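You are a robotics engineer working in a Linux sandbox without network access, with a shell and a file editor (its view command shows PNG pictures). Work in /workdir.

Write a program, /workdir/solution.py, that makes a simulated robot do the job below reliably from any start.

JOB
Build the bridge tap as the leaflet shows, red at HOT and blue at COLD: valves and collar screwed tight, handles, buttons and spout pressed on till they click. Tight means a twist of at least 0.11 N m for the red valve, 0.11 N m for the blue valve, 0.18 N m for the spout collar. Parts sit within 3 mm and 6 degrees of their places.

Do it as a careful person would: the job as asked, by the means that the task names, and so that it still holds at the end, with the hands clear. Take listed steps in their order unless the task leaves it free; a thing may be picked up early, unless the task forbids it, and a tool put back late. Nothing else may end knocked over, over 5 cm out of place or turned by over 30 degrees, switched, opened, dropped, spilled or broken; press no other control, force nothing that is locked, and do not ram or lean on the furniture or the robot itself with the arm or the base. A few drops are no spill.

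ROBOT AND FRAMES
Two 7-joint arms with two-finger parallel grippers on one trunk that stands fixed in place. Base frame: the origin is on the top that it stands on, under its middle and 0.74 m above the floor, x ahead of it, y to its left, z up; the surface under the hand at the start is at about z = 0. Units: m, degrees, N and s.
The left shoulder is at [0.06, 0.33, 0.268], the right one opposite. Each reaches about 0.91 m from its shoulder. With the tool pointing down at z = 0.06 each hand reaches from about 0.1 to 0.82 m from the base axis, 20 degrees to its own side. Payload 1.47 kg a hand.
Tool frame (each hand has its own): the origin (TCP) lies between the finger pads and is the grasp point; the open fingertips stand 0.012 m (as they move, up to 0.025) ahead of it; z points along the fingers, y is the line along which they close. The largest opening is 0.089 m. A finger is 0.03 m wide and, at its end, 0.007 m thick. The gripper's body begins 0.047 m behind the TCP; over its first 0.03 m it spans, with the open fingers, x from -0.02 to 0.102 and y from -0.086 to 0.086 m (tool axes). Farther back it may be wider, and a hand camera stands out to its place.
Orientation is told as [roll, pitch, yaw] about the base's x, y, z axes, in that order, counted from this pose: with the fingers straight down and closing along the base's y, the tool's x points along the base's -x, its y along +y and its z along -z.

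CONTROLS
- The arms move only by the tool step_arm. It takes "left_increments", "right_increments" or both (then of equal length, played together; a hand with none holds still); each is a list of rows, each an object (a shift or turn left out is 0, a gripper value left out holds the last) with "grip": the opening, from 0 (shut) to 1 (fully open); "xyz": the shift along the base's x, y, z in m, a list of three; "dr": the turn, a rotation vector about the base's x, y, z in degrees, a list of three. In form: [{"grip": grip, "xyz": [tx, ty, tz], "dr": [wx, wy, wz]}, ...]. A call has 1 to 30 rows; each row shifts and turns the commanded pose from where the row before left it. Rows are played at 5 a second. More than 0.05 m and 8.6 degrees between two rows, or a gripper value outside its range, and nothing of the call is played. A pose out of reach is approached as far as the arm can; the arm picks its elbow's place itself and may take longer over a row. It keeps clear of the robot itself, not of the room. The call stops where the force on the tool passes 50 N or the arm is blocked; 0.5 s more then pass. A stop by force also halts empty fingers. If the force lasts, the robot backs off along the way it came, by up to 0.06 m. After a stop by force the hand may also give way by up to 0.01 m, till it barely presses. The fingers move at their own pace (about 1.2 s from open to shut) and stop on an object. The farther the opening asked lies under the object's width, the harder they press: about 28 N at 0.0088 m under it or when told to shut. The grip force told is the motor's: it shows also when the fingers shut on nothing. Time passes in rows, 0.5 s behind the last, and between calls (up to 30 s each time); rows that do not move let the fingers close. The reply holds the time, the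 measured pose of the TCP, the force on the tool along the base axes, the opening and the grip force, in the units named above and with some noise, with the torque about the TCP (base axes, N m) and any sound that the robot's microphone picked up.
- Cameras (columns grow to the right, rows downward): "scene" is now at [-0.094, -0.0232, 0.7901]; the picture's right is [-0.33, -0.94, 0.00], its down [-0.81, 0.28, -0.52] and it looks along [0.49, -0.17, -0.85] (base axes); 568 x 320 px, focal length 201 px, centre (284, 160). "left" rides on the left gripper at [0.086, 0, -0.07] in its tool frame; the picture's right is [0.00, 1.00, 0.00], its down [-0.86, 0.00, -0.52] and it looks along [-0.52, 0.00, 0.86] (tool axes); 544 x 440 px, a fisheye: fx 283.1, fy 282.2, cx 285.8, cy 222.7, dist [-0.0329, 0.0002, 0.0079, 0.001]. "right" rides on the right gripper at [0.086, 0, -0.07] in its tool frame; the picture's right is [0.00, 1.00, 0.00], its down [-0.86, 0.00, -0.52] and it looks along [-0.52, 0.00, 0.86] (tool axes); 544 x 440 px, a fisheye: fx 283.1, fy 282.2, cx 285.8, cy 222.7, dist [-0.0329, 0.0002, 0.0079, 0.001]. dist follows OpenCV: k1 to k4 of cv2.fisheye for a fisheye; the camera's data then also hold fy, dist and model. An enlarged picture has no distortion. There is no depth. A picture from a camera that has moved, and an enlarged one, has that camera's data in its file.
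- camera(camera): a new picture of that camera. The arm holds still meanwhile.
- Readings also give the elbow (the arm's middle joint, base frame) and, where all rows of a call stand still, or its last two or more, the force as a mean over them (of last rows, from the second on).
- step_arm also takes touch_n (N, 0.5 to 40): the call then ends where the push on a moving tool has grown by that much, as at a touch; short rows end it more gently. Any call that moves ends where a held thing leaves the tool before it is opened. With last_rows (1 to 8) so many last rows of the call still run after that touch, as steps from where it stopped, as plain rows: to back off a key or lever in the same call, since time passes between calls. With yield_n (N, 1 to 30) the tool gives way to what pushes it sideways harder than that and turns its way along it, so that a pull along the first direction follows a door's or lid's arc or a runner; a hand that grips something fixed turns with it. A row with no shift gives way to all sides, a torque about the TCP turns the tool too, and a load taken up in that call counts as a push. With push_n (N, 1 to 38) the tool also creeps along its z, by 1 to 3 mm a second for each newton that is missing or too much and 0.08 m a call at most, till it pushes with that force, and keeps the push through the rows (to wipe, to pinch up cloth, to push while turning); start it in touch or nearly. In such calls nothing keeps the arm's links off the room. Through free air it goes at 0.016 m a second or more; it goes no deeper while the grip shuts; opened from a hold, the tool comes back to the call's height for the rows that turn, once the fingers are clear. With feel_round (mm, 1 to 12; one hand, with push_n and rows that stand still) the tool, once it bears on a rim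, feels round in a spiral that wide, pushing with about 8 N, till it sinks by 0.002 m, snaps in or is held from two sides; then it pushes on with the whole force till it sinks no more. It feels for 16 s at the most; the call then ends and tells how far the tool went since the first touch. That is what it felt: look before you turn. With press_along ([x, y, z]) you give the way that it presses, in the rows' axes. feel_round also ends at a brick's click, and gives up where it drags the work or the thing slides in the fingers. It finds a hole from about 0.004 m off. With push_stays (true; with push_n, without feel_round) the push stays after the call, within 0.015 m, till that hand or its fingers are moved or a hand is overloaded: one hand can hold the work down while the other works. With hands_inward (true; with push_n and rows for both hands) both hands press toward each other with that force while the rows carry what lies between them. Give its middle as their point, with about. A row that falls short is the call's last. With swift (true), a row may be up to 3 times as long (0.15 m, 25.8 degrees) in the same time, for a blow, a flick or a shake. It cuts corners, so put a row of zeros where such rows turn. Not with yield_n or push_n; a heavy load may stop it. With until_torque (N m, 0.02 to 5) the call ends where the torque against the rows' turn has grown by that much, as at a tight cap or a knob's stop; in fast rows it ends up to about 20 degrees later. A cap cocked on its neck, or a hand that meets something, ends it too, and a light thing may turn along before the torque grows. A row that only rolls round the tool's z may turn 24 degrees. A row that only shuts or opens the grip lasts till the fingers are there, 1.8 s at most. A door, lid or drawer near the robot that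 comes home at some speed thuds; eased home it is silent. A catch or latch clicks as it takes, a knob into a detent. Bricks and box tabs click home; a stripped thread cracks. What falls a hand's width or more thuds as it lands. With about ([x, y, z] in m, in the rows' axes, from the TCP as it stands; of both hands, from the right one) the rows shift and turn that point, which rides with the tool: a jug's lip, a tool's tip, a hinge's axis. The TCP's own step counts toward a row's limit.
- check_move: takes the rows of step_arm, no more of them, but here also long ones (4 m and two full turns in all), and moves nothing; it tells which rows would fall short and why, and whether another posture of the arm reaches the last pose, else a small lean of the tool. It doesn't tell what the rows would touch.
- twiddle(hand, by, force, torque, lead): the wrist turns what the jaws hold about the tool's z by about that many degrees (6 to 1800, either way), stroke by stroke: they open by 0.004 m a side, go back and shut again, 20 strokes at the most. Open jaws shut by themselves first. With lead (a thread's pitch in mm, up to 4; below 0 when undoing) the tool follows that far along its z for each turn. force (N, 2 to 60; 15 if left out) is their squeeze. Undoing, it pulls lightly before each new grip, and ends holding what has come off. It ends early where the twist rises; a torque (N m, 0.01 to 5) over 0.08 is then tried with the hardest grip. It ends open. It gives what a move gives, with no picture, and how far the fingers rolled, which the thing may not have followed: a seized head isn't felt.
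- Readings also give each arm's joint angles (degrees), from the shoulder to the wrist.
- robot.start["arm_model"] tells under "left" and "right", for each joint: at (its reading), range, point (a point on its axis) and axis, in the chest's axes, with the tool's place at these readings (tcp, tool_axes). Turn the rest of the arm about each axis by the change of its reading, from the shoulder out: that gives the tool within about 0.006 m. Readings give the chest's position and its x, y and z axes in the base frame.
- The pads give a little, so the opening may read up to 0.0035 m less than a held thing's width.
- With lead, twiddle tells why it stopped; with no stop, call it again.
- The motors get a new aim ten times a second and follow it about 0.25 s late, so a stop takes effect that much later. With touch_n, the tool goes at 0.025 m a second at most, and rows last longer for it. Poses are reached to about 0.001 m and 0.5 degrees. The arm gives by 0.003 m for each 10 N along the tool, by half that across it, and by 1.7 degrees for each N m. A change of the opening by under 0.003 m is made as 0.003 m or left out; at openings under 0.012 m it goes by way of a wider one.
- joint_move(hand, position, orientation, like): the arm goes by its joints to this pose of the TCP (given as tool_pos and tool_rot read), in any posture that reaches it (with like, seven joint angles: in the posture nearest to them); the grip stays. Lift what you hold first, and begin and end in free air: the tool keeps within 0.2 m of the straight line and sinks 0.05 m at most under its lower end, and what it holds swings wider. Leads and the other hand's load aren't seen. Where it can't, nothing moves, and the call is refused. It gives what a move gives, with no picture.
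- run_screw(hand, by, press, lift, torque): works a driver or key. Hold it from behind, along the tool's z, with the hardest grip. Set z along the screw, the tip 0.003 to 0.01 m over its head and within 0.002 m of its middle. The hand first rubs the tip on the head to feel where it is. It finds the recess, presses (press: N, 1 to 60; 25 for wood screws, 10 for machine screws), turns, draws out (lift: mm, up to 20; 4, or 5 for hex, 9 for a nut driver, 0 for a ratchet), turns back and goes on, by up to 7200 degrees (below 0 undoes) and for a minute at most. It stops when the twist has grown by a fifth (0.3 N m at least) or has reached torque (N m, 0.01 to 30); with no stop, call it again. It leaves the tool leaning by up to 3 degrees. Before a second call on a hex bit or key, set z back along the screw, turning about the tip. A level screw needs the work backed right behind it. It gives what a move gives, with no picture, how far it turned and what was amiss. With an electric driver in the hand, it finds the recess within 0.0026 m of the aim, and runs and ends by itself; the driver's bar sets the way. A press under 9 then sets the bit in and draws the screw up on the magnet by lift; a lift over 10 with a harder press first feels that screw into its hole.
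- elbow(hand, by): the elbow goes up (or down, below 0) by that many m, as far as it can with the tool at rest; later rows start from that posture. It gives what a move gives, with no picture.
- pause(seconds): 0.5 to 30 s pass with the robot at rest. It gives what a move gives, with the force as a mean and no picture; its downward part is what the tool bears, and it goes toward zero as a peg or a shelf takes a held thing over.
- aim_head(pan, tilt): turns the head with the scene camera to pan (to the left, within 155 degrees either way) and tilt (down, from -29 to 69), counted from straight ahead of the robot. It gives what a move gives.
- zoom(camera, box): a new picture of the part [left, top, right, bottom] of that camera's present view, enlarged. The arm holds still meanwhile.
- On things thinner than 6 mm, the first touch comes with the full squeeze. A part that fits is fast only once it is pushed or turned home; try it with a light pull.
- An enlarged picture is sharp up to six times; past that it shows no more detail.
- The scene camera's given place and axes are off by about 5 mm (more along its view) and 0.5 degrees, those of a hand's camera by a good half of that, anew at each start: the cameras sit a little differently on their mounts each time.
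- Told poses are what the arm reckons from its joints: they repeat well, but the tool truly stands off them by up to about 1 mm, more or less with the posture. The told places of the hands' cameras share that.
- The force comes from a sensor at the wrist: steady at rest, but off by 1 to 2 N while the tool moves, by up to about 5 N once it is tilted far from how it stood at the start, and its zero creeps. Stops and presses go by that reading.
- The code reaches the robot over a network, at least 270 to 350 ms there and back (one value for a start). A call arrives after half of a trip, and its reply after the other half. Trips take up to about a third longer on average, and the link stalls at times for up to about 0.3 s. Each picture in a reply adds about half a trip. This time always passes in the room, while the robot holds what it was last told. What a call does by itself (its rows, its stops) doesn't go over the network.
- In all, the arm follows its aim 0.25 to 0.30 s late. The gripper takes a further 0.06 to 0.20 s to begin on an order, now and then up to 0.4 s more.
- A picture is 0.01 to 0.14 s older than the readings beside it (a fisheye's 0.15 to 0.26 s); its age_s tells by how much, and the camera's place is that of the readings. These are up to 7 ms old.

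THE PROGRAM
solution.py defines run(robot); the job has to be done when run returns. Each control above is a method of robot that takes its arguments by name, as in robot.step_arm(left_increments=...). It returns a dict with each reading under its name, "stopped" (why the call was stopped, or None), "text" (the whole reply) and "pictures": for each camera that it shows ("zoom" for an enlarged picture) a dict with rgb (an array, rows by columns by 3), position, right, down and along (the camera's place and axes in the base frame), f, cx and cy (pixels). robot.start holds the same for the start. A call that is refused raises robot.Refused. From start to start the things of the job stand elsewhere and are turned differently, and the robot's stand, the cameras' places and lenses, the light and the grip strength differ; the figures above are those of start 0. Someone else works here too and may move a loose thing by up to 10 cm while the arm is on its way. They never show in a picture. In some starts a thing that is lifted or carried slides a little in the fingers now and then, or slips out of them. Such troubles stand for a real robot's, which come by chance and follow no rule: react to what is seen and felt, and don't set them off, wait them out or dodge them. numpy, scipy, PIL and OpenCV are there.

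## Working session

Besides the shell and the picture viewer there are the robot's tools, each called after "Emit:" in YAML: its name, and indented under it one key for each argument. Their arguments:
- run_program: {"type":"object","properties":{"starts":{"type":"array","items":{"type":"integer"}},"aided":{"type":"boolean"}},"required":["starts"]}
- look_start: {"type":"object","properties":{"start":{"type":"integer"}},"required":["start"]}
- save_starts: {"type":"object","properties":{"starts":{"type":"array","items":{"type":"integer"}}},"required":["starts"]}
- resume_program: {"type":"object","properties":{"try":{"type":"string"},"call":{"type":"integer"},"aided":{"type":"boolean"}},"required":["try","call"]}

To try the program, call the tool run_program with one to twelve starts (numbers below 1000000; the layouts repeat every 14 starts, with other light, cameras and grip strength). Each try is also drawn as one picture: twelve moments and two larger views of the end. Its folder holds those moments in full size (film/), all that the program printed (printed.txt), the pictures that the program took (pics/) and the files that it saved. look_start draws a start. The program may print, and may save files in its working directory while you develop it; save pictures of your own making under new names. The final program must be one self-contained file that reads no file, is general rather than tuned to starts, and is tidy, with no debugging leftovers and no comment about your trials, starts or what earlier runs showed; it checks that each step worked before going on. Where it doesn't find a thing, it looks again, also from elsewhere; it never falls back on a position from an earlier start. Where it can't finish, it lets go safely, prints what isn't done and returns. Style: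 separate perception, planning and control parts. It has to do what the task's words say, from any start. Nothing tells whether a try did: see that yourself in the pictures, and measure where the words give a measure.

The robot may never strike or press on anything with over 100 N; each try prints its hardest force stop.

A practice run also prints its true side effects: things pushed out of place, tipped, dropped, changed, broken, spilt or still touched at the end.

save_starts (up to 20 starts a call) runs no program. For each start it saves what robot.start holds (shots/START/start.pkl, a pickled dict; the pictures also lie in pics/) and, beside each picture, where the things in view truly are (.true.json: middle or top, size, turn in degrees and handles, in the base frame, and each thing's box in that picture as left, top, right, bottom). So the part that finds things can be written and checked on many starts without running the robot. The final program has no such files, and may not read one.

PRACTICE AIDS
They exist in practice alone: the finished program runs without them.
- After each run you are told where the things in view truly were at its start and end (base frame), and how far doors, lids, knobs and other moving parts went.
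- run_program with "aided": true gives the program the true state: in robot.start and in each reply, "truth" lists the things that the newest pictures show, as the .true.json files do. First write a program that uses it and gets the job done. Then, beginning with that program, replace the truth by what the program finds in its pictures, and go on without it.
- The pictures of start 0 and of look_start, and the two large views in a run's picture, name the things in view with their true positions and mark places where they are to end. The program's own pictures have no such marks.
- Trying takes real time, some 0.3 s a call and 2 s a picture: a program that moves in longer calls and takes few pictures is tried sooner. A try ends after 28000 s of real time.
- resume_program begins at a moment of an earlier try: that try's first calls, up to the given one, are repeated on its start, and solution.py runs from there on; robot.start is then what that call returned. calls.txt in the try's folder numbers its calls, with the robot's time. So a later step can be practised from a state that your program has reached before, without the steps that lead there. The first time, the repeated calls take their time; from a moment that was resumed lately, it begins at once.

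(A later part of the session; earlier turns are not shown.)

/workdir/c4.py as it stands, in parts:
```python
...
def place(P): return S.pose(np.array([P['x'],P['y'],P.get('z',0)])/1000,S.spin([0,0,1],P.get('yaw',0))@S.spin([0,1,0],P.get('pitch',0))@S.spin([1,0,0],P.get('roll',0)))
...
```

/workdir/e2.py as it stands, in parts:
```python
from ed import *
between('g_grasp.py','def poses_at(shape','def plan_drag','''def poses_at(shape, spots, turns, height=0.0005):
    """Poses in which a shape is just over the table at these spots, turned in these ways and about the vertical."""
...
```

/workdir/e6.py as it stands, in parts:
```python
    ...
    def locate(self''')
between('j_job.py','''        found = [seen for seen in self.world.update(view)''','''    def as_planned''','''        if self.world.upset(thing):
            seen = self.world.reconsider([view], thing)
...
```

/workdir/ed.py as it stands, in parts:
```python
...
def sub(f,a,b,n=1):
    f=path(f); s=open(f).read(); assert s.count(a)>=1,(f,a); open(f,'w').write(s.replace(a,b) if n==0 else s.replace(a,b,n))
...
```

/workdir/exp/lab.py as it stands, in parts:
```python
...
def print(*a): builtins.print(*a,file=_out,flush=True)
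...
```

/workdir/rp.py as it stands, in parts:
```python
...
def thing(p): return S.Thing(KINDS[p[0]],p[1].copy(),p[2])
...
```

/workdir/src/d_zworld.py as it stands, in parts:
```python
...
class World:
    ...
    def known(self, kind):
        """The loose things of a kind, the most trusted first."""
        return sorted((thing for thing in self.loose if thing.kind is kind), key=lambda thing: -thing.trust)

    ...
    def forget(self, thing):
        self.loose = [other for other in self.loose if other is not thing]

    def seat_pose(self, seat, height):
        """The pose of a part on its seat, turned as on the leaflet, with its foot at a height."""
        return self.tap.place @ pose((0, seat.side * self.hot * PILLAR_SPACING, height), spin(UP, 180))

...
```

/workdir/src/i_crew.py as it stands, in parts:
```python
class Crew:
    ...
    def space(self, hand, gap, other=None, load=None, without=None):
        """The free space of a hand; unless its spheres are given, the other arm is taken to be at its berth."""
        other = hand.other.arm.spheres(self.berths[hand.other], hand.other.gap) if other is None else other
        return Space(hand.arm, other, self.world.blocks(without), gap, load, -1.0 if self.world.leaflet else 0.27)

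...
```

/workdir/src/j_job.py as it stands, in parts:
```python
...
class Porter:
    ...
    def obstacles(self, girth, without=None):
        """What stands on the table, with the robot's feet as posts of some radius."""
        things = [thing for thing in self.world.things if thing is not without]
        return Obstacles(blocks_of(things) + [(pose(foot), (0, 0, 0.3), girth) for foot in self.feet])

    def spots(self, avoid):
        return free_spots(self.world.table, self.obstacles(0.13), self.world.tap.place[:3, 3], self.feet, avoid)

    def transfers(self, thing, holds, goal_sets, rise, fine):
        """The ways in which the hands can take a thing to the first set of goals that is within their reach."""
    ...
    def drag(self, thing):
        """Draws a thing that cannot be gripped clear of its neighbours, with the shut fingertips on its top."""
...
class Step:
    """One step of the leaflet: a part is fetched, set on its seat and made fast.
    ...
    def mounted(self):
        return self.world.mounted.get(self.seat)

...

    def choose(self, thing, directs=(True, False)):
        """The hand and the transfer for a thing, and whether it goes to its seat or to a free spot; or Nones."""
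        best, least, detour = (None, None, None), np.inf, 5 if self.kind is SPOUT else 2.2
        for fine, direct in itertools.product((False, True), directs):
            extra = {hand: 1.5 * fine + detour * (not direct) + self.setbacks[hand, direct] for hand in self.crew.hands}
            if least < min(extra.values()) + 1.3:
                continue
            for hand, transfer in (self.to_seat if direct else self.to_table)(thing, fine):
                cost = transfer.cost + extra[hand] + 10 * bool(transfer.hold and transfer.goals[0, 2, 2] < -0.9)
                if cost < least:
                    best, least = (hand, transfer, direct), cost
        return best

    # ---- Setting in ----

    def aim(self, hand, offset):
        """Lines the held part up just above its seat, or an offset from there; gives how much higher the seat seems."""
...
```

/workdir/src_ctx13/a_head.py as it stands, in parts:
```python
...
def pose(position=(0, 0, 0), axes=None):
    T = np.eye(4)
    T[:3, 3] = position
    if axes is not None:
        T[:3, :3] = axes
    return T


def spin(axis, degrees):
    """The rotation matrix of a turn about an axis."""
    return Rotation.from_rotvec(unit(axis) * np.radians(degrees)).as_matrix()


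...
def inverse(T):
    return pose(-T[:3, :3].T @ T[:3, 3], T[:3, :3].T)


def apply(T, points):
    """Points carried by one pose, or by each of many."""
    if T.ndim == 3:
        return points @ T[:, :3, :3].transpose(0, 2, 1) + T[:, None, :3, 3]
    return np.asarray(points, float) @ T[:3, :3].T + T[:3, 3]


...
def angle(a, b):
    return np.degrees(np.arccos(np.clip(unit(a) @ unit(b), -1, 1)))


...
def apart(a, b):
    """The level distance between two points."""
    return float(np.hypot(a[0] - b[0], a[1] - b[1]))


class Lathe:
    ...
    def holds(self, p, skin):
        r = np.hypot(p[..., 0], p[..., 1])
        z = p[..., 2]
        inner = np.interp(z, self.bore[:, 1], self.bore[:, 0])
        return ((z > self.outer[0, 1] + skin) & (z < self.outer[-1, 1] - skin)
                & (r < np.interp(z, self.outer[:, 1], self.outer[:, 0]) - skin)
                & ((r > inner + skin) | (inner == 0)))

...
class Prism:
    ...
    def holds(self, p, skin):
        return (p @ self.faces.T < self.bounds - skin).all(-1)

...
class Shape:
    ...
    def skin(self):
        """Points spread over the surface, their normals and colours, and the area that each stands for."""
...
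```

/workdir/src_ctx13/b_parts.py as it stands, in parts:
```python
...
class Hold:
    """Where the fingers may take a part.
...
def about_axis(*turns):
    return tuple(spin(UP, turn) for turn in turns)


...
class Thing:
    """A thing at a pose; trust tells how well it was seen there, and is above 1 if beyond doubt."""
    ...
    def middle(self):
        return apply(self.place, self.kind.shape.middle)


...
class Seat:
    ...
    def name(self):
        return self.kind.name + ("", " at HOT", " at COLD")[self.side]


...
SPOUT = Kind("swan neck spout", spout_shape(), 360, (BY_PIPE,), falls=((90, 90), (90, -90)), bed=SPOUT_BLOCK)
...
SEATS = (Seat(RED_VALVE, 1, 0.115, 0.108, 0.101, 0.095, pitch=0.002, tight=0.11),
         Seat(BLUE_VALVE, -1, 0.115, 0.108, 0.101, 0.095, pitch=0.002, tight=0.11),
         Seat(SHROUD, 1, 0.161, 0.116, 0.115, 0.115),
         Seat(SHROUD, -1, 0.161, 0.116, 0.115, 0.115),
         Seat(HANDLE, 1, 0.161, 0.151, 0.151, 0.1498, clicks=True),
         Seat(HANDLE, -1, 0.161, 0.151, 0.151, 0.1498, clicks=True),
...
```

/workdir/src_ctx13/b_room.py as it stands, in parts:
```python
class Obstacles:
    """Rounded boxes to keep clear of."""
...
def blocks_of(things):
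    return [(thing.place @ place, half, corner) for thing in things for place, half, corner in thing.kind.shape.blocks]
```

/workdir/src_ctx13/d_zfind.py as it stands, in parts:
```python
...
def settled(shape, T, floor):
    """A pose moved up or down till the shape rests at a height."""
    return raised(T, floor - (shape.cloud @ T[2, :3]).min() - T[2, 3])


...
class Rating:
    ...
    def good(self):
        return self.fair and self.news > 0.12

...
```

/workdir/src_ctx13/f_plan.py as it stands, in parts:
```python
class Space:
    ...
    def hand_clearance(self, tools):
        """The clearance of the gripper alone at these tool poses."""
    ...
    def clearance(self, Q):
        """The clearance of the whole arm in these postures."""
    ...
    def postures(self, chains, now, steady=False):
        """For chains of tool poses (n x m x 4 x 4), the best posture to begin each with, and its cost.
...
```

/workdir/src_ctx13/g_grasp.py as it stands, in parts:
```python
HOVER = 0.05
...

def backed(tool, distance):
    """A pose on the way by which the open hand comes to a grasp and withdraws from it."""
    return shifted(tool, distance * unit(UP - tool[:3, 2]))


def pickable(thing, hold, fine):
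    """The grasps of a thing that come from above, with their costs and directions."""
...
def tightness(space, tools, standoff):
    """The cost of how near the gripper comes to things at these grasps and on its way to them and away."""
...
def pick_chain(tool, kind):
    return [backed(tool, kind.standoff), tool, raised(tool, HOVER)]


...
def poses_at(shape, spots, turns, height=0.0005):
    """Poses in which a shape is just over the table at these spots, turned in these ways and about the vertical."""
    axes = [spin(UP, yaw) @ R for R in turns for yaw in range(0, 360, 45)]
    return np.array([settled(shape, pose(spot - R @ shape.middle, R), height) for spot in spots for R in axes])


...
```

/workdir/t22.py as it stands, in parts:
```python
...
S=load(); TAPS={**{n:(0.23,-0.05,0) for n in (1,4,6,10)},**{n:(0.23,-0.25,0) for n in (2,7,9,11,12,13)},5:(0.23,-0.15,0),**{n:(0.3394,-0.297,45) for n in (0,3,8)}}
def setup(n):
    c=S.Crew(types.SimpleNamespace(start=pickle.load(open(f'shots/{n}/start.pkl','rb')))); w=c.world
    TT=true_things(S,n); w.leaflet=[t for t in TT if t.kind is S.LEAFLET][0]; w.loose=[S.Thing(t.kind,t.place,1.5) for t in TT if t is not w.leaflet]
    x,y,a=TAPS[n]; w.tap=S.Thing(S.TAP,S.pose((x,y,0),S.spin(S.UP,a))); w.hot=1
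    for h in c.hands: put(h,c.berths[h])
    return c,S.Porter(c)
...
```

View /workdir/m.png

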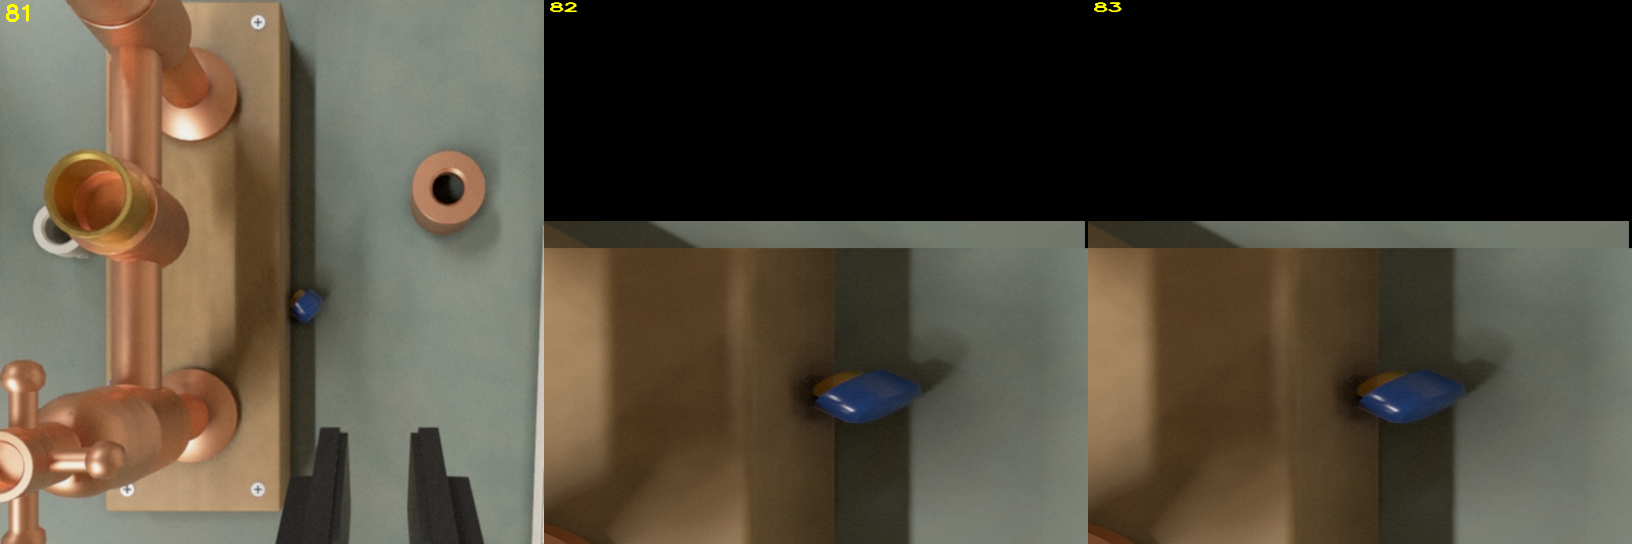

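```bash
cd /workdir; cat t36.py; cat src/h_control.py | sed -n 60,240p; grep -n "def tap_shape" -A22 src/b_parts.py; sed -n 214,227p src/b_parts.py; grep -n "class Hold" -A26 src/*.py | cut -d- -f3-
```

```text
"""planning for fallen parts"""
from t22 import *
rng=np.random.default_rng(int(os.environ.get('SEED',0)))
cases=[(6,180),(6,48),(6,90),(8,180),(8,81),(9,180),(9,90),(2,180),(2,93),(4,180),(10,90)]
if os.environ.get('K'): cases=[c for c in cases if str(c[0]) in os.environ['K'].split(',')]
for n in [int(a) for a in sys.argv[1:]]:
  for k,tilt in cases:
    c,f=setup(n); w=c.world; seat=S.SEATS[k]
    for s in S.SEATS[:k]:
        w.forget(w.known(s.kind)[0]); w.mounted[s]=S.Thing(s.kind,w.seat_pose(s,s.home))
    old=w.known(seat.kind)[0]; w.forget(old); kind=seat.kind
    for _ in range(200):
        R=S.spin(S.UP,rng.uniform(0,360))@S.spin((0,1,0),tilt)@S.spin(S.UP,rng.choice([90,-90]) if kind is S.SPOUT else rng.uniform(0,360) if tilt==180 else 0)
        p=old.middle+(rng.normal(0,0.03,3) if kind is not S.SPOUT else rng.normal(0,0.1,3))
        th=S.Thing(kind,S.settled(kind.shape,S.pose(p-R@kind.shape.middle,R),0),1.5)
        pts=S.apply(th.place,kind.shape.cloud)
        if f.obstacles(0.07).clearance(np.c_[pts,0*pts[:,0]]).min()>0 and w.table.inside(pts).min()>0: break
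    w.loose.append(th); st=S.Step(f,seat); out=[]
    for rep in range(4):
        t0=time.time(); h,tr,direct=st.choose(th); dt=time.time()-t0
        if h is None: out.append('NO PLAN %.0fs'%dt); break
        w.forget(th); goal,q,_=S.plan_placing(c.space(h,tr.gap),h.joints,kind,tr.grasp,tr.goals,seat.mouth+S.CLEAR-seat.carried if direct else S.HOVER)
        if goal is None: out.append('NO GOAL'); break
        g=S.angle(goal[:3,2],S.UP)
        out.append('%s %s c%.1f g%.0f %.0f/%.0f %.0fs'%(h.side[0],'D' if direct else 'R>%.0f'%g,tr.cost,tr.gap*1000,S.angle((th.place@tr.grasp)[:3,2],-S.UP),S.angle((goal@tr.grasp)[:3,2],-S.UP),dt))
        if direct: break
        rest=0 if g<40 or kind is S.HANDLE and g<80 else 180 if g>150 else min((t for t,_ in kind.falls),key=lambda t:abs(t-90))
        R=goal[:3,:3] if kind is S.SPOUT else S.spin(S.UP,S.heading(goal[:3,2]))@S.spin((0,1,0),rest)
        th=S.Thing(kind,S.settled(kind.shape,S.pose(S.apply(goal,kind.shape.middle)-R@kind.shape.middle,R),0),1.5); w.loose.append(th); st.setbacks.update({(x,False):2 for x in c.hands})
    print(n,kind.name[-6:],tilt,np.round(p[:2],2),' | '.join(out),flush=True)

    @property
    def force(self):
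        return self.reading("contact_force")

    @property
    def other(self):
        return next(hand for hand in self.link.hands if hand is not self)

    @property
    def spheres(self):
        return self.arm.spheres(self.joints, self.gap)

    @property
    def held(self):
        """The thing in the fingers, placed in the base frame."""
        return Thing(self.load.kind, self.tool @ self.load.place)

    @property
    def empty(self):
        return self.gap < 0.008

    def checked(self, reply, may_stop=False):
        """Whether a move was stopped; it is trouble if it may not be, or if the load is lost."""
        if self.load and (self.empty or "left the tool" in (reply["stopped"] or "")):
            raise Trouble(f"the {self.load.kind.name} slipped out of the fingers")
        if reply["stopped"] and not may_stop:
            raise Trouble(f"the {self.side} arm was stopped: {reply['stopped']}")
        return bool(reply["stopped"])

    def play(self, rows, **options):
        """Plays rows; true if one of the options ended them."""
        return self.checked(self.link.call("step_arm", **{f"{self.side}_increments": rows}, **options), bool(options))

    def move(self, step, count=1, rest=0, **options):
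        """Moves the tool by a step, as nudged takes it, in so many rows and then rests for some more."""
        row = {"xyz": (step[:3] / count).tolist(), "dr": np.degrees(step[3:] / count).tolist()}
        way = nudged(self.target, np.outer(np.linspace(0, 1, 400), step))
        self.target = way[-1]
        stopped = self.play([row] * count + [{}] * rest, **options)
        if stopped:
            self.target = way[np.linalg.norm((way - self.tool) * (0.1, 0.1, 0.1, 1), axis=(1, 2)).argmin()]
        return stopped

    def glide(self, goal, stride=0.02, **options):
        """Moves the tool straight to a pose."""
        lag = difference(self.target, self.tool)
        if np.linalg.norm(lag[:3]) > 0.005 or np.linalg.norm(lag[3:]) > np.radians(4):
            self.target = self.tool
        step = difference(goal, self.target)
        count = max(np.linalg.norm(step[:3]) / stride, np.degrees(np.linalg.norm(step[3:])) / 8)
        return self.move(step, int(np.clip(np.ceil(count), 1, 28)), **options)

    def creep(self, goal):
        """Moves the tool gently to a pose, where nothing should be in its way."""
        if self.glide(goal, 0.005, touch_n=7):
            raise Trouble(f"the {self.side} hand met something")
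        if np.linalg.norm((self.tool - goal)[:3, 3]) > 0.003:
            raise Trouble(f"the {self.side} hand fell short")

    def shift(self, shift):
        self.move(np.r_[shift, 0, 0, 0], rest=2)

    def relieve(self):
        """Takes the strain off the tool, by telling it to be where it is."""
        if np.linalg.norm((self.tool - self.target)[:3, 3]) > 0.0012:
            self.shift((self.tool - self.target)[:3, 3])

    def lower(self, depth, slack):
        """Lowers the tool gently, giving way sideways where its load rubs; true if it got within slack of the depth."""
        zero, floor, heights, touched = self.force, self.tool[2, 3] - depth, [], False
        while self.tool[2, 3] > floor + 0.0012 and (len(heights) < 9 or heights[-9] - heights[-1] > 0.0015):
            force = self.force - zero
            if touched or np.linalg.norm(force) > 2:
                self.shift(force * SIDEWAYS_GIVE - UP * np.clip((8 - force[2]) * 0.0004, -0.001, 0.0022))
                touched = False
            else:
                touched = self.glide(raised(self.target, floor - OVERSHOOT - self.target[2, 3]), 0.003, touch_n=3)
            heights.append(self.tool[2, 3])
        return self.tool[2, 3] < floor + slack

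    def grip(self, gap, rest=0):
        self.play([{"grip": float(np.clip(gap / FULL_GAP, 0, 1))}] + [{}] * rest)

    def let_go(self, gap):
        """Eases the grip, so that the load settles, then opens and withdraws; gives the thing as it was let go."""
        self.relieve()
        thing, self.load = self.held, None
        for opening in (self.gap, self.gap + 0.003, gap):
            self.grip(opening, rest=1)
        self.creep(backed(self.target, 0.025))
        self.glide(backed(self.target, thing.kind.standoff - 0.025))
        return thing

    def swing(self, posture):
        """Goes by the joints to a posture; false if the arm took quite another one."""
        goal = self.arm.tool([posture])[0]
        with warnings.catch_warnings():
            warnings.simplefilter("ignore")
            turn = Rotation.from_matrix(goal[:3, :3] @ TOOL_DOWN).as_euler("xyz", degrees=True)
        reply = self.link.call("joint_move", hand=self.side, position=goal[:3, 3].tolist(),
                               orientation=turn.tolist(), like=[float(q) for q in posture])
        self.target = goal
        self.checked(reply)
        return np.linalg.norm(self.spheres - self.arm.spheres(posture, self.gap), axis=1).max() < 0.07

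    def follow(self, route, hop):
        """Follows a route in hops so short that the joints go straight; false if the arm strayed from it."""
        postures = [posture for a, b in zip(route, route[1:])
                    for posture in np.linspace(a, b, 2 + int(np.abs(b - a) @ JOINT_SWEEP / hop))[1:]]
        followed = all(self.swing(posture) for posture in postures)
        self.play([{}])
        return followed

    def press(self, zero):
        """Presses down harder and harder till something clicks or gives way; true if it met anything."""
        clicks, start, hardest = self.link.clicks, self.tool[:3, 3], 0.0
        for _ in range(22):
            force, went = self.force - zero, self.tool[:3, 3] - start
            hardest, drift = max(hardest, force[2]), went * (1, 1, 0)
            gave_way = went[2] < -0.007 or np.linalg.norm(drift) > 0.005
            if self.link.clicks > clicks or np.linalg.norm(force) > 44 or gave_way:
                break
            self.shift(0.7 * force * SIDEWAYS_GIVE - 0.5 * drift - UP * (0.003 if force[2] < 10 else 0.0015))
        self.relieve()
        return self.link.clicks > clicks or hardest > 8

    def turn(self, degrees, pitch, pace, **options):
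        """Turns the tool clockwise about the vertical, following a thread; gives how far it went."""
        count, before = int(np.ceil(abs(degrees) / pace)), heading(self.tool[:3, 0])
        step = np.array([0, 0, -pitch * degrees / 360, 0, 0, -np.radians(degrees)])
        self.move(step, count, 2 * (count == 1), **options)
        return degrees / 2 + wrap(before - heading(self.tool[:3, 0]) - degrees / 2)

    def pixel_of(self, point):
        """Where a point is in the fisheye picture."""
        x, y, z = apply(inverse(self.tool @ self.mount), point)
        off = np.arctan2(np.hypot(x, y), z)
        bent = off * (1 + sum(k * off ** (2 * n + 2) for n, k in enumerate(self.lens["dist"])))
        return np.array([self.lens["cx"], self.lens["cy"]]) + self.lens["f"] * bent * unit([x, y])

    def picture(self, centre, half):
        """An enlarged picture of a square of the fisheye picture."""
        centre = np.clip(centre, half, np.array(self.lens["rgb"].shape[1::-1]) - half)
        box = [int(v) for v in np.r_[centre - half, centre + half]]
        return self.link.call("zoom", camera=self.side, box=box)["pictures"]["zoom"]

    def zoom(self, centre, half):
        picture = self.picture(centre, half)
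        tool, own = camera_pose(picture) @ inverse(self.told_mount), self.spheres
        own = own[np.linalg.norm(own[:, :3] - apply(tool, (0, 0, 0.01)), axis=1) > 0.04 + 0.3 * self.gap]
        return View(picture, tool @ self.mount, np.vstack([own, self.other.spheres]),
                    [(fingers_shape(self.gap), tool)])

    def framing(self, point, radius):
        """The middle and half size of the square that shows what is within a radius of a point."""
        distance = np.linalg.norm(point - (self.tool @ self.mount)[:3, 3])
        return self.pixel_of(point), np.clip(self.lens["f"] * np.arctan(radius / distance), 40, 170)

    def look(self, point, radius):
        return self.zoom(*self.framing(point, radius))

    def look_about(self):
        """A view of most of what the camera can see."""
        centre, half = np.array([self.lens["cx"], self.lens["cy"]]), 0.35 * self.lens["f"]
        return stitched([self.zoom(centre + 0.97 * half * np.array(corner), half)
                         for corner in itertools.product((-1, 1), (-1, 1))])

    def calibrate(self):
        """Finds where the camera truly sits, from the look of the fingers; true if they were made out."""
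        shots = []
        for gap in (FULL_GAP, 0.04, 0.016):
            self.grip(gap)
            self.play([{}])
            shots.append((self.picture(*self.framing(apply(self.tool, (0, 0, 0.005)), 0.03 + gap / 2)), self.gap))
        mount, share = true_mount(self.told_mount, shots)
        if share > 0.7:
            self.mount = mount
        return share > 0.7


66:def tap_shape():
67-    pieces = [Prism(rectangle(-50, 50, -145, 145), 0, 29.5),
68-              Lathe([(10.5, 76), (19, 84), (19, 117.4)], [(0, 76), (0, 100), (13, 100), (13, 117.4)]),
69-              Lathe([(16, 117.4), (16, 129.6)], [(13, 117.4), (13, 128.7), (14.4, 129.6)], colour="brass")]
70-    for side in (-1, 1):
71-        foot = pose((0, side * 0.09, 0))
72-        pieces += [Lathe([(26, 29.5), (26, 31.5), (12.8, 40.5), (12.8, 76)], place=foot),
73-                   Lathe([(12.8, 76), (20, 84), (20, 115)],
74-                         [(0, 76), (0, 92), (9.55, 92), (9.55, 113.25), (11.15, 115)], place=foot),
75-                   Prism(rectangle(-48, -30, -21, 21), 29.4, 29.6, foot, "paper"),
76-                   Lathe([(10, 18), (10, 72)], sides=24, place=pose((0, 0, 0.094), spin((1, 0, 0), 90 * side)))]
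77-    return Shape(pieces, 0.002)
78-
79-
80-def leaflet_shape():
81-    front = pose((-0.0965, 0, 0), spin((0, 1, 0), 29.7))
82-    return Shape([Prism(rectangle(0, 2, -210, 210), 0, 304, front, "paper"),
83-                  Prism(rectangle(-95, 97, -210, 210), 0, 2, colour="paper")], 0.005)
84-
85-
86-def mast_shape():
87-    """The robot's own camera mast, in the base frame."""
88-    lean = pose((-0.005, 0, 0.115), spin((0, 1, 0), -9.8))
               about_axis(0, 90, 180, 270), shape=spout_shape())
RED_VALVE, BLUE_VALVE = (Kind(f"{colour} valve", valve_shape(colour), 60, (BY_HEXAGON, BY_ENDS, BY_THREAD),
                              rests=((0, 0), (90, 30)), bed=VALVE_BLOCK) for colour in ("red", "blue"))
RED_BUTTON, BLUE_BUTTON = (Kind(f"{colour} index button", button_shape(colour), 0, (BY_HEAD,),
                                falls=((48, 0), (90, 0), (180, 0))) for colour in ("red", "blue"))
SHROUD = Kind("valve shroud", shroud_shape(), 0, (Hold(0.037, 0.0375, stretch((0, 7), (0, 21)), 9),),
              falls=((93, 0), (180, 0)), count=2)
HANDLE = Kind("cross handle", handle_shape(), 90, (BY_BALLS, BY_TIPS), falls=((180, 0),), count=2)
BUSH = Kind("nylon bush", bush_shape(), 0, (BY_FLANGE, BY_SLEEVE), falls=((81, 0), (180, 0)))
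COLLAR = Kind("spout collar", collar_shape(), 0, (Hold(0.0412, 0.0418, stretch((0, 1), (0, 25)), 12),),
              falls=((90, 0), (180, 0)))
SPOUT = Kind("swan neck spout", spout_shape(), 360, (BY_PIPE,), falls=((90, 90), (90, -90)), bed=SPOUT_BLOCK)
BLOCKS = (SPOUT_BLOCK, VALVE_BLOCK)
PARTS = (SPOUT, RED_VALVE, BLUE_VALVE, HANDLE, COLLAR, SHROUD, BUSH, RED_BUTTON, BLUE_BUTTON)
src/b_parts.py:103:class Hold:
    """Where the fingers may take a part.

    The pads close on a line and must cover so many of its points; their opening is then between
    least and width. They close along the y of one of the frames, or square to the part's axis if there are none.
    A firm hold lets the part be pressed home in the fingers. Where a shape is given, the pads keep off
    all of it that stands out beyond their opening.
    """
    least: float
    width: float
    line: np.ndarray
    cover: int
    frames: tuple = ()
    firm: bool = True
    shape: Shape = None

    def fits(self, gap):
        """Whether fingers that have shut to this opening hold the part as they should."""
        return self.least - 0.004 < gap < self.width + 0.0025


def about_axis(*turns):
    return tuple(spin(UP, turn) for turn in turns)


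@dataclass(eq=False)
class Kind:
```

```bash
cd /workdir; export OMP_NUM_THREADS=1 OPENBLAS_NUM_THREADS=1; cat t22.py | head -50; grep -n "def finger_cover" -A12 src/e_arm.py; grep -n "def fingers_shape" -A16 src/*.py | cut -d- -f3-; grep -n "def button_shape" -A6 src/b_parts.py; sed -n 127,160p src/b_parts.py
```

```text
"""planning on the true layouts with the real Crew/Fitter"""
from ds import *; import time,types
np.set_printoptions(precision=2,suppress=True,linewidth=220)
S=load(); TAPS={**{n:(0.23,-0.05,0) for n in (1,4,6,10)},**{n:(0.23,-0.25,0) for n in (2,7,9,11,12,13)},5:(0.23,-0.15,0),**{n:(0.3394,-0.297,45) for n in (0,3,8)}}
def setup(n):
    c=S.Crew(types.SimpleNamespace(start=pickle.load(open(f'shots/{n}/start.pkl','rb')))); w=c.world
    TT=true_things(S,n); w.leaflet=[t for t in TT if t.kind is S.LEAFLET][0]; w.loose=[S.Thing(t.kind,t.place,1.5) for t in TT if t is not w.leaflet]
    x,y,a=TAPS[n]; w.tap=S.Thing(S.TAP,S.pose((x,y,0),S.spin(S.UP,a))); w.hot=1
    for h in c.hands: put(h,c.berths[h])
    return c,S.Porter(c)
def put(h,q): h.link.readings[h.side+'_joint angles']=list(q)
EX=[0]; _ex=S.Space.shortest
def ex(s,*a): EX[0]+=1; return _ex(s,*a)
S.Space.shortest=ex
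def go(c,h,q,gap,load=None):
    put(h.other,c.berths[h.other]); EX[0]=0
    way=c.space(h,gap,None,load).route(h.joints,q,c.rng); s='NOWAY' if way is None else ('R%d/'%EX[0] if EX[0]>1 else '')+'%d:'%len(way)+'%.1f'%sum(np.abs(b-a)@S.JOINT_SWEEP for a,b in zip(way,way[1:]))
    put(h,q); F=h.arm.frames([q])[0]
    return '%s %s'%(str(np.round(q).astype(int)).replace('  ',' ').replace('  ',' '),s)
if __name__=='__main__':
  ONLY=os.environ.get('ONLY','')
  for n in [int(a) for a in sys.argv[1:]]:
    c,f=setup(n); w=c.world; print('--',n,'berths',[np.round(c.berths[h]).astype(int) for h in c.hands])
    for seat in S.SEATS:
      th=w.known(seat.kind)[0]; st=S.Step(f,seat)
      for rep in range(3 if ONLY in seat.name and (ONLY!='valve' or seat.pitch) else 0):
        t0=time.time(); h,tr,direct=st.choose(th); dt=time.time()-t0
        if h is None: print('NO PLAN',seat.name); break
        a=go(c,h,tr.posture,tr.gap); w.forget(th); hgt=seat.carried
        goal,q,_=S.plan_placing(c.space(h,tr.gap),h.joints,th.kind,tr.grasp,tr.goals,seat.mouth+S.CLEAR-hgt if direct else S.HOVER)
        b=go(c,h,q,tr.hold.width,S.cover_of(th.kind.shape,S.inverse(tr.grasp)))
        print('%-11s'%seat.kind.name[:11],th.middle[:2],h.side[0],'D' if direct else 'RELAY','%.1f'%tr.cost,'%.0f/%.0f'%(S.angle((th.place@tr.grasp)[:3,2],-S.UP),S.angle((goal@tr.grasp)[:3,2],-S.UP)),'%.0fs'%dt,a,'->',b,flush=True)
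        if direct: break
        th=S.Thing(th.kind,goal); w.loose.append(th); st.setbacks.update({(x,False):3 for x in c.hands})
      w.forget(th); w.mounted[seat]=S.Thing(seat.kind,w.seat_pose(seat,seat.home))
153:def finger_cover(gap):
154-    """Spheres that cover the ends of the fingers at an opening, in the tool frame."""
155-    half, tip = gap / 2 / MM, fingertip(gap) / MM
156-    return np.vstack([beads((x, side * (half + 3.5), tip - 3.8), (x, side * (half + 3.5), tip - 30), 4.0, spacing=1.4)
157-                      for side in (-1, 1) for x in (-12.5, -4, 4, 12.5)])
158-
159-
160-def hand_cover(gap):
161-    """Spheres that cover the gripper at an opening, in the tool frame."""
162-    half, tip = gap / 2 / MM, fingertip(gap) / MM
163-    swing = np.arcsin((half - 9) / 55) + 0.4
164-    capsules = [((89, 0, -79), (89, 0, -79), 23), ((75, 0, -90), (40, 0, -115), 10),
165-                ((-46, 0, -82), (-46, 0, -98), 22), ((0, -14, -112), (0, 14, -112), 38),
src/b_parts.py:7:def fingers_shape(gap):
    """The ends of both fingers at an opening, in the tool frame."""
    half, tip, flat = gap / 2 / MM, fingertip(gap) / MM, turned((1, 0, 0), 90)
    layers = ((rectangle(-14.73, 14.73, tip - 38.5, tip - 1.15, 2.8), 0, 2),
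              (rectangle(-16.1, 16.1, tip - 40, tip, 3.9), 2, 6.9),
              (rectangle(-8, 8, tip - 38, tip - 11.5), 6.9, 13.9))
    return Shape([Prism(face, side * (half + inner), side * (half + outer), flat, "dark")
                  for side in (-1, 1) for face, inner, outer in layers], 0.001)


def valve_shape(colour):
    return Shape([Lathe([(7.6, 0), (8.9, 1.4), (8.9, 20)], colour=colour),
                  Lathe([(13.88, 20), (13.88, 30.3)], sides=6, colour="brass"),
                  Lathe([(9.4, 30.3), (9.4, 42)], colour=colour),
                  Lathe([(4, 42), (4, 65), (3, 66)], sides=24, colour="brass")])


32:def button_shape(colour):
33-    return Shape([Lathe([(4.7, 0), (5.7, 1.3), (5.7, 5.6)], colour="brass"),
34-                  Lathe([(9.2, 5.6), (9.2, 13.6), (7.95, 15.5)], colour=colour)])
35-
36-
37-def shroud_shape():
38-    return Shape([Lathe([(19.6, 0), (19.6, 3), (18.5, 5.5), (18.5, 20.8), (16.9, 26), (14, 29.5), (9, 31)],

@dataclass(eq=False)
class Kind:
    """A sort of thing.

    period is the turn about its axis after which it looks the same (0 if it is round), rests are
    the pairs of tilt (about y) and roll (about its axis) in which it is set out, and falls those
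    in which it may lie after a fall. bed is the block that it may stand in; a block's hole is
    where the foot of such a part is.
    """
    name: str
    shape: Shape
    period: float
    holds: tuple = ()
    rests: tuple = ((0, 0),)
    falls: tuple = ()
    count: int = 1
    bed: object = None
    hole: tuple = None

    @property
    def height(self):
        return self.shape.cloud[:, 2].max()

    @property
    def standoff(self):
        """How far the hand withdraws from a grasp before it is clear of the thing."""
        return float(np.clip(self.height, 0.05, 0.11))


@dataclass(eq=False)
class Thing:
    """A thing at a pose; trust tells how well it was seen there, and is above 1 if beyond doubt."""
    kind: Kind
```

```bash
cd /workdir; export OMP_NUM_THREADS=1 OPENBLAS_NUM_THREADS=1; python - <<'E'
from ed import *
sub('g_grasp.py','''def backed(tool, distance):''','''def pinch_on(thing):
    """A hold for a thing that lies where none of its own can be used: the pads close on it from any side."""
    shape = thing.kind.shape
    girth = 2 * np.linalg.norm((apply(thing.place, shape.cloud) - thing.middle)[:, :2], axis=1).max()
    frames = tuple(thing.place[:3, :3].T @ axes for axes in about_axis(*range(0, 360, 10)))
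    return Hold(0.013, min(girth, 0.075), shape.middle[None], 1, frames)


def backed(tool, distance):''')
sub('j_job.py','''    def choose(self, thing, directs=(True, False)):''','''    def to_open(self, thing):
        """The ways to pinch a small thing as it lies, and to take it to a free spot."""
        goals = poses_at(self.kind.shape, self.porter.spots(thing.middle), [thing.place[:3, :3]], 0.005)
        return self.porter.transfers(thing, [] if self.kind is SPOUT else [pinch_on(thing)], [goals], HOVER, True)

    def choose(self, thing, directs=(True, False)):''')
sub('j_job.py','''                    best, least = (hand, transfer, direct), cost
        return best
''','''                    best, least = (hand, transfer, direct), cost
        if best[0] is None and False in directs:
            options = [(hand, transfer, False) for hand, transfer in self.to_open(thing) if transfer.hold]
            return min(options, key=lambda option: option[1].cost + self.setbacks[option[0], False], default=best)
        return best
''')
E
grep -n "choose(" src/*.py
cat > t66.py <<'E'
"""coverage near the board"""
from t22 import *
rng=np.random.default_rng(int(os.environ.get('SEED',0)))
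cases=[(6,48),(6,90),(6,180),(7,90),(7,0),(8,81),(8,0),(9,90),(9,180),(2,93),(3,0),(4,180),(5,0),(0,90),(1,90)]
if os.environ.get('K'): cases=[c for c in cases if str(c[0]) in os.environ['K'].split(',')]
MODE=os.environ.get('MODE','side')
for n in [int(a) for a in sys.argv[1:]]:
  for k,tilt in cases:
    c,f=setup(n); w=c.world; seat=S.SEATS[k]
    for s in S.SEATS[:k]:
        w.forget(w.known(s.kind)[0]); w.mounted[s]=S.Thing(s.kind,w.seat_pose(s,s.home))
    old=w.known(seat.kind)[0]; w.forget(old); kind=seat.kind; ob=f.obstacles(0.07); board=S.Obstacles(S.blocks_of([w.tap])[:1])
    for _ in range(20000):
        R=S.spin(S.UP,rng.uniform(0,360))@S.spin((0,1,0),tilt)@S.spin(S.UP,30 if k<2 else 0)
        l=np.array([rng.uniform(-0.09,0.09),rng.uniform(-0.18,0.18),0]); on=abs(l[0])<0.045 and abs(l[1])<0.14
        if on!=(MODE=='on'): continue
        p=S.apply(w.tap.place,l)
        th=S.Thing(kind,S.settled(kind.shape,S.pose(p-R@kind.shape.middle,R),0.0297*on),1.5)
        pts=S.apply(th.place,kind.shape.cloud); loc=S.apply(S.inverse(w.tap.place),pts)
        if on:
            if not w.tap.kind.shape.holds(S.apply(S.inverse(w.tap.place)@th.place,kind.shape.skin[0]),0).any(): break
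        else:
            d=np.maximum(np.abs(loc[:,0])-0.05,np.abs(loc[:,1])-0.145).min()
            if 0<d<0.002 and ob.clearance(np.c_[pts,0*pts[:,0]]).min()>-0.002: break
    w.loose.append(th); st=S.Step(f,seat)
    t0=time.time(); h,tr,direct=st.choose(th); dt=time.time()-t0
    if h is None:
        c.send=lambda *a: None; f.found_again=lambda *a: None
        try: f.drag(th); out='DRAG'
        except S.NoWay: out='NOTHING'
        out+=' %.0fs'%(time.time()-t0)
    else: out='%s %s c%.1f g%.0f %.0f %.0fs'%(h.side[0],'D' if direct else 'R' if tr.hold in kind.holds else 'PINCH',tr.cost,tr.gap*1000,S.angle((th.place@tr.grasp)[:3,2],-S.UP),dt)
    print(n,kind.name[-6:],tilt,np.round(l[:2]*1000).astype(int),out,flush=True)
E
(python t66.py 0 1 2; echo ON; MODE=on python t66.py 0 1 2) > t66.out 2>&1; grep -v " [lr] [DR] " t66.out; grep -c " [lr] [DR] " t66.out
```

```text
src/j_job.py:218:            hand, transfer, direct = self.choose(thing)
src/j_job.py:256:    def choose(self, thing, directs=(True, False)):
src/j_job.py:395:            hand, transfer, direct = self.choose(thing, directs)
Still running in the background as job /tmp/bash_jobs.1000/8d42a7cd1095 (pid 20895).
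```

```bash
cd /workdir; sed -n 296,495p src/j_job.py
```

```text
        """Lowers the held part, and presses it home if it clicks and is held firmly; true if it went in.

        A part that is not held firmly must not bear on anything on the way, as it would tip in the fingers and jam.
        """
        seat, zero = self.seat, hand.force
        if not hand.lower(hand.held.place[2, 3] - rise - seat.carried, 0.0045 if hold.firm and seat.clicks else 0.002):
            return False
        if hold.firm:
            return not seat.clicks or hand.press(zero)
        return (hand.force - zero)[2] < 5 or hand.held.place[2, 3] - rise < seat.carried + 0.0005

    def insert(self, hand, transfer):
        """Takes the held part to its seat and leaves it there."""
        seat = self.seat
        self.porter.carry(hand, transfer.goals, seat.mouth + CLEAR - seat.carried, transfer.gap)
        hand.creep(raised(hand.target, -0.012))
        for offset in AIMS:
            rise = self.aim(hand, offset)
            height = hand.target[2, 3]
            if self.set_in(hand, transfer.hold, rise):
                break
            hand.relieve()
            hand.glide(raised(hand.target, height - hand.target[2, 3]), 0.005)
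        else:
            raise Trouble(f"the {seat.name} did not go in")
        if seat.carried > seat.rest + 0.002:
            hand.glide(raised(hand.target, seat.rest - seat.carried), 0.002, touch_n=2.5)
        self.world.unsure = [hand.held]
        hand.let_go(transfer.gap)
        self.check(hand)

    # ---- Checking ----

    def see(self, hand):
        """The part on the seat as a hand sees it from where it is, or None.

        If it sits right, it counts as mounted from then on.
        """
        world, seat, kind = self.world, self.seat, self.kind
        height = seat.home if self.fast else max(seat.home, seat.rest - self.screwed / 360 * seat.pitch)
        meant = Thing(kind, world.seat_pose(seat, height))
        world.mounted.pop(seat, None)
        view = hand.look(meant.middle, 0.11) if kind is SPOUT else hand.look(apply(meant.place, UP * 0.015), 0.06)
        rise, _ = world.align(view, seat, [meant.screen])
        thing = world.on_seat(view, seat, rise) or (meant if self.fast else None)
        world.unsure, leeway = [thing or meant], 0.009 if kind is SPOUT else 0.003
        if thing and seat.home - leeway < thing.place[2, 3] < height + leeway and angle(thing.place[:3, 2], UP) < 6:
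            self.accept(pose(meant.place[:3, 3], axes_from(UP, thing.place[:3, 0])))
        return thing

    def accept(self, place):
        """Counts the part as mounted at a pose, unless it is the spout and does not point as on the leaflet."""
        swivel = wrap(heading(place[:3, 0]) - heading(self.world.seat_pose(self.seat, 0)[:3, 0]))
        if self.kind is not SPOUT or abs(swivel) < 5.5:
            self.world.mounted[self.seat], self.world.unsure = Thing(self.kind, place), []

    def check(self, hand):
        """Makes sure that the part sits right."""
        thing = self.see(hand)
        if not self.mounted:
            raise Trouble(f"the {self.seat.name} " + ("does not sit right" if thing else "is not on its seat"))

    def hover(self, place, point, gap):
        """Takes a hand to above a point of a thing, upright if it can; gives it and the pose that touches the point."""
        first = self.crew.rng.uniform(0, 60)
        for leans in ([0], [-25, 25], [-45, 45]):
            turns = np.arange(0, 360, 90) if any(leans) else first + np.arange(0, 360, 60)
            tools = [touching(apply(place, point), axes) for axes in leant(place, leans, turns)]
            with contextlib.suppress(NoWay):
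                hand, chain = self.crew.visit([[raised(T, HOVER), raised(T, 0.003)] for T in tools], gap)
                return hand, raised(chain[0], -HOVER)
        raise NoWay(f"neither hand can get above the {self.seat.name}")

    def review(self):
        """After trouble: looks at the seat anew, and lifts a part that is askew there and sets it in again."""
        place = self.world.seat_pose(self.seat, self.seat.mouth)
        thing = self.see(self.hover(place, UP * (self.kind.height + 0.005), 0.05)[0])
        if thing is None:
            self.handled, self.screwed = False, 0.0
            self.world.fallen.add(self.kind)
            if self.kind is SPOUT:
                self.world.unsure = []
            return
        if not self.mounted and (self.fast or self.screwed > 180):
            self.accept(thing.place)
        if not self.mounted or self.vain_presses >= 2:
            self.reset(thing)

    def reset(self, thing):
        """Lifts a part that is askew on its seat and sets it in again.

        If the fingers cannot right it, or if that was tried in vain, it is put on the table to be fetched anew.
        """
        directs = (True, False) if self.kind.holds[0].firm and self.resets % 2 == 0 else (False,)
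        thing.trust, self.vain_presses, self.resets, self.world.unsure = 1.0, 0, self.resets + 1, []
        self.world.mounted.pop(self.seat, None)
        self.world.loose.append(thing)
        self.world.fallen.add(self.kind)
        try:
            hand, transfer, direct = self.choose(thing, directs)
            if hand is None:
                raise NoWay(f"the {self.seat.name} is askew and cannot be gripped")
            self.crew.send(hand, transfer.posture, transfer.gap)
            self.porter.pick(hand, thing, transfer)
        except Trouble:
            self.world.forget(thing)
            self.world.unsure = [thing]
            raise
        self.clicks = self.crew.link.clicks
        if direct:
            self.insert(hand, transfer)
        else:
            self.porter.put_down(hand, transfer.goals, transfer.gap)

    # ---- Making fast ----

    def grips(self):
        """The tool poses from which the part on its seat can be turned."""
        height, step = (0.0225, 60) if self.kind.period else (0.01, 20)
        return np.array([from_above(self.mounted.place @ turned(UP, turn), height, self.kind.holds[0].least)
                         for turn in range(0, 360, step)])

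    def screw(self):
        """Screws the part tight, stroke by stroke."""
        crew, gap = self.crew, self.kind.holds[0].width + 0.009
        plans = [(hand, *plan_strokes(crew.space(hand, gap), hand.joints, self.grips(), self.kind.standoff))
                 for hand in crew.hands]
        hand, _, posture, stroke = min(plans, key=lambda plan: plan[1])
        if posture is None:
            raise NoWay(f"the {self.seat.name} cannot be reached for turning")
        crew.send(hand, posture, gap)
        self.check(hand)
        grip = max(self.grips(), key=lambda T: T[:3, 0] @ hand.tool[:3, 0])
        if not self.kind.period:
            grip = pose(grip[:3, 3], axes_from(-UP, hand.tool[:3, 0]))
        hand.glide(raised(grip, 0.035))
        hand.creep(grip)
        while not self.tight:
            went = self.stroke(hand, stroke)
            hand.grip(gap)
            if not self.tight:
                hand.turn(-went, 0, 24)
        hand.glide(raised(hand.target, self.kind.standoff), 0.01)
        self.check(hand)

    def stroke(self, hand, stroke):
        """Grips the part and turns it through a stroke or till it is tight: briskly at first, by feel near the end."""
        seat, zero, went, before = self.seat, hand.reading("moment")[2], 0.0, self.screwed
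        thread = (seat.rest - seat.home) / seat.pitch * 360
        if before > thread + 400:
            self.screwed = 0.0
            raise Trouble(f"the {seat.name} does not get tight")
        hand.grip(0)
        if not self.kind.holds[0].fits(hand.gap):
            raise Trouble(f"the {seat.name} was not gripped as it should be")
        twist, easy = 0.0, 4
        while went < stroke - 2.5 and not self.tight:
            free = min(stroke, thread - 60 - before) - went
            if free > 15 and easy >= 4:
                went, easy = went + hand.turn(free, seat.pitch, 20, until_torque=0.1), 0
            else:
                step = 5 if twist < 0.05 else 3 if twist < seat.tight else 1.2
                went += hand.turn(min(stroke - went, step), seat.pitch, 20)
                twist = hand.reading("moment")[2] - zero
                easy = easy + 1 if twist < 0.05 else 0
            self.screwed, self.tight = before + went, twist > 2.4 * seat.tight
        return went

    def press(self):
        """Presses the part home with the shut fingertips."""
        summit = np.array([SUMMIT[0] if self.kind is SPOUT else 0, 0, self.kind.height])
        hand, tool = self.hover(self.mounted.place, summit, 0)
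        self.check(hand)
        tool, zero = touching(apply(self.mounted.place, summit), tool[:3, :3]), hand.force
        hand.glide(raised(tool, 0.015))
        hand.glide(raised(tool, -0.008), 0.003, touch_n=4)
        hand.press(zero)
        hand.glide(raised(tool, HOVER))
        self.check(hand)
        if not self.fast:
            self.vain_presses += 1
            raise Trouble(f"the {self.seat.name} did not click")


def run(robot):
    todo, crew = list(SEATS), None
    try:
        crew = Crew(robot)
        crew.survey()
        while todo:
            Step(Porter(crew), todo[0]).do()
            todo.pop(0)
        print("The tap is built.")
    except Trouble as trouble:
        print(f"Stopped because {trouble}. Not done: {', '.join(seat.name for seat in todo)}.")
    for hand in crew.hands if crew else ():
        with contextlib.suppress(Trouble):
            crew.park(hand)
```

```bash
cd /workdir; grep -v " [lr] [DR] " t66.out; grep -c " [lr] [DR] " t66.out; awk '{print $NF}' t66.out | sort -n | tail -8 | tr '\n' ' '
```

```text
0 button 90 [-10 155] l PINCH c2.8 g29 15 8s
0 button 180 [  2 154] NOTHING 13s
0 button 90 [ -20 -157] r PINCH c2.4 g29 15 6s
1 button 48 [-62 -73] NOTHING 17s
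1 button 90 [ 62 -74] l PINCH c2.6 g29 15 9s
1 button 180 [-60 120] NOTHING 13s
1 button 90 [-60  80] NOTHING 10s
2 button 48 [-59 -97] NOTHING 16s
2 button 180 [  60 -130] NOTHING 11s
2 button 90 [-49 154] r PINCH c2.0 g29 15 9s
2 n bush 81 [ 65 -53] r PINCH c2.3 g45 15 20s
2 collar 90 [-76 -90] NOTHING 27s
2 handle 0 [ -78 -119] NOTHING 10s
ON
0 button 180 [33 54] r PINCH c3.1 g25 45 102s
0 collar 180 [16 19] NOTHING 101s
0 shroud 93 [-24  19] r PINCH c2.7 g57 15 56s
0 handle 180 [-41 131] l PINCH c1.8 g67 15 20s
0  valve 90 [-21 -63] NOTHING 39s
41
27s 29s 29s 39s 50s 56s 101s 102s 
```

```bash
cd /workdir; export OMP_NUM_THREADS=1 OPENBLAS_NUM_THREADS=1; kill -- -$(cat /tmp/bash_jobs.1000/8d42a7cd1095/pid); cat > t67.py <<'E'
from t22 import *
for n,k,tilt,l in [(0,6,180,(2,155)),(1,6,180,(-60,120)),(2,6,180,(60,-130)),(1,7,180,(-60,80)),(2,5,0,(-82,-119))]:
    c,f=setup(n); w=c.world; seat=S.SEATS[k]
    for s in S.SEATS[:k]:
        w.forget(w.known(s.kind)[0]); w.mounted[s]=S.Thing(s.kind,w.seat_pose(s,s.home))
    old=w.known(seat.kind)[0]; w.forget(old); kind=seat.kind
    R=S.spin((0,1,0),tilt); p=S.apply(w.tap.place,np.r_[l,0]/1000)
    th=S.Thing(kind,S.settled(kind.shape,S.pose(p-R@kind.shape.middle,R),0),1.5); w.loose.append(th)
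    print(n,kind.name,p.round(3),'near',[(t.kind.name[:8],round(S.apart(t.middle,p),3)) for t in w.loose if t is not th and S.apart(t.middle,p)<0.1])
    for hold in (kind.holds[0],S.pinch_on(th)):
        g,costs,ways=S.pickable(th,hold,True)
        for h in c.hands:
            sp=c.space(h,hold.width+S.LEAST_PLAY); tools=th.place@g[::3]
            room=sp.hand_clearance(tools); ok=room>0
            t2=S.tightness(sp,tools[ok],kind.standoff) if ok.any() else np.zeros(0); good=tools[ok][np.isfinite(t2)]
            reach=0
            if len(good):
                q,cs=sp.postures([S.pick_chain(T,kind) for T in good[::1+len(good)//40]],h.joints); reach=np.isfinite(cs).sum()
            print('  ',h.side,len(tools),'free',ok.sum(),'best %.4f'%room.max(),'way',len(good),'reach',reach)
E
timeout 500 python t67.py
```

```text
0 red index button [ 0.23 -0.19  0.  ] near []
   left 1000 free 0 best -0.0044 way 0 reach 0
   right 1000 free 0 best -0.0044 way 0 reach 0
   left 1428 free 0 best -0.0048 way 0 reach 0
   right 1428 free 0 best -0.0048 way 0 reach 0
1 red index button [0.17 0.07 0.  ] near []
   left 1000 free 0 best -0.0022 way 0 reach 0
   right 1000 free 0 best -0.0022 way 0 reach 0
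   left 1428 free 0 best -0.0008 way 0 reach 0
   right 1428 free 0 best -0.0008 way 0 reach 0
2 red index button [ 0.29 -0.38  0.  ] near [('spout co', 0.03)]
   left 1000 free 0 best -0.0095 way 0 reach 0
   right 1000 free 0 best -0.0095 way 0 reach 0
   left 1428 free 0 best -0.0093 way 0 reach 0
   right 1428 free 0 best -0.0093 way 0 reach 0
1 blue index button [0.17 0.03 0.  ] near []
   left 1000 free 0 best -0.0064 way 0 reach 0
   right 1000 free 0 best -0.0064 way 0 reach 0
   left 1428 free 0 best -0.0052 way 0 reach 0
   right 1428 free 0 best -0.0052 way 0 reach 0
2 cross handle [ 0.15 -0.37  0.  ] near [('nylon bu', 0.092)]
   left 8 free 0 best -0.0213 way 0 reach 0
   right 8 free 0 best -0.0213 way 0 reach 0
   left 2496 free 0 best -0.0103 way 0 reach 0
   right 2496 free 0 best -0.0103 way 0 reach 0
```

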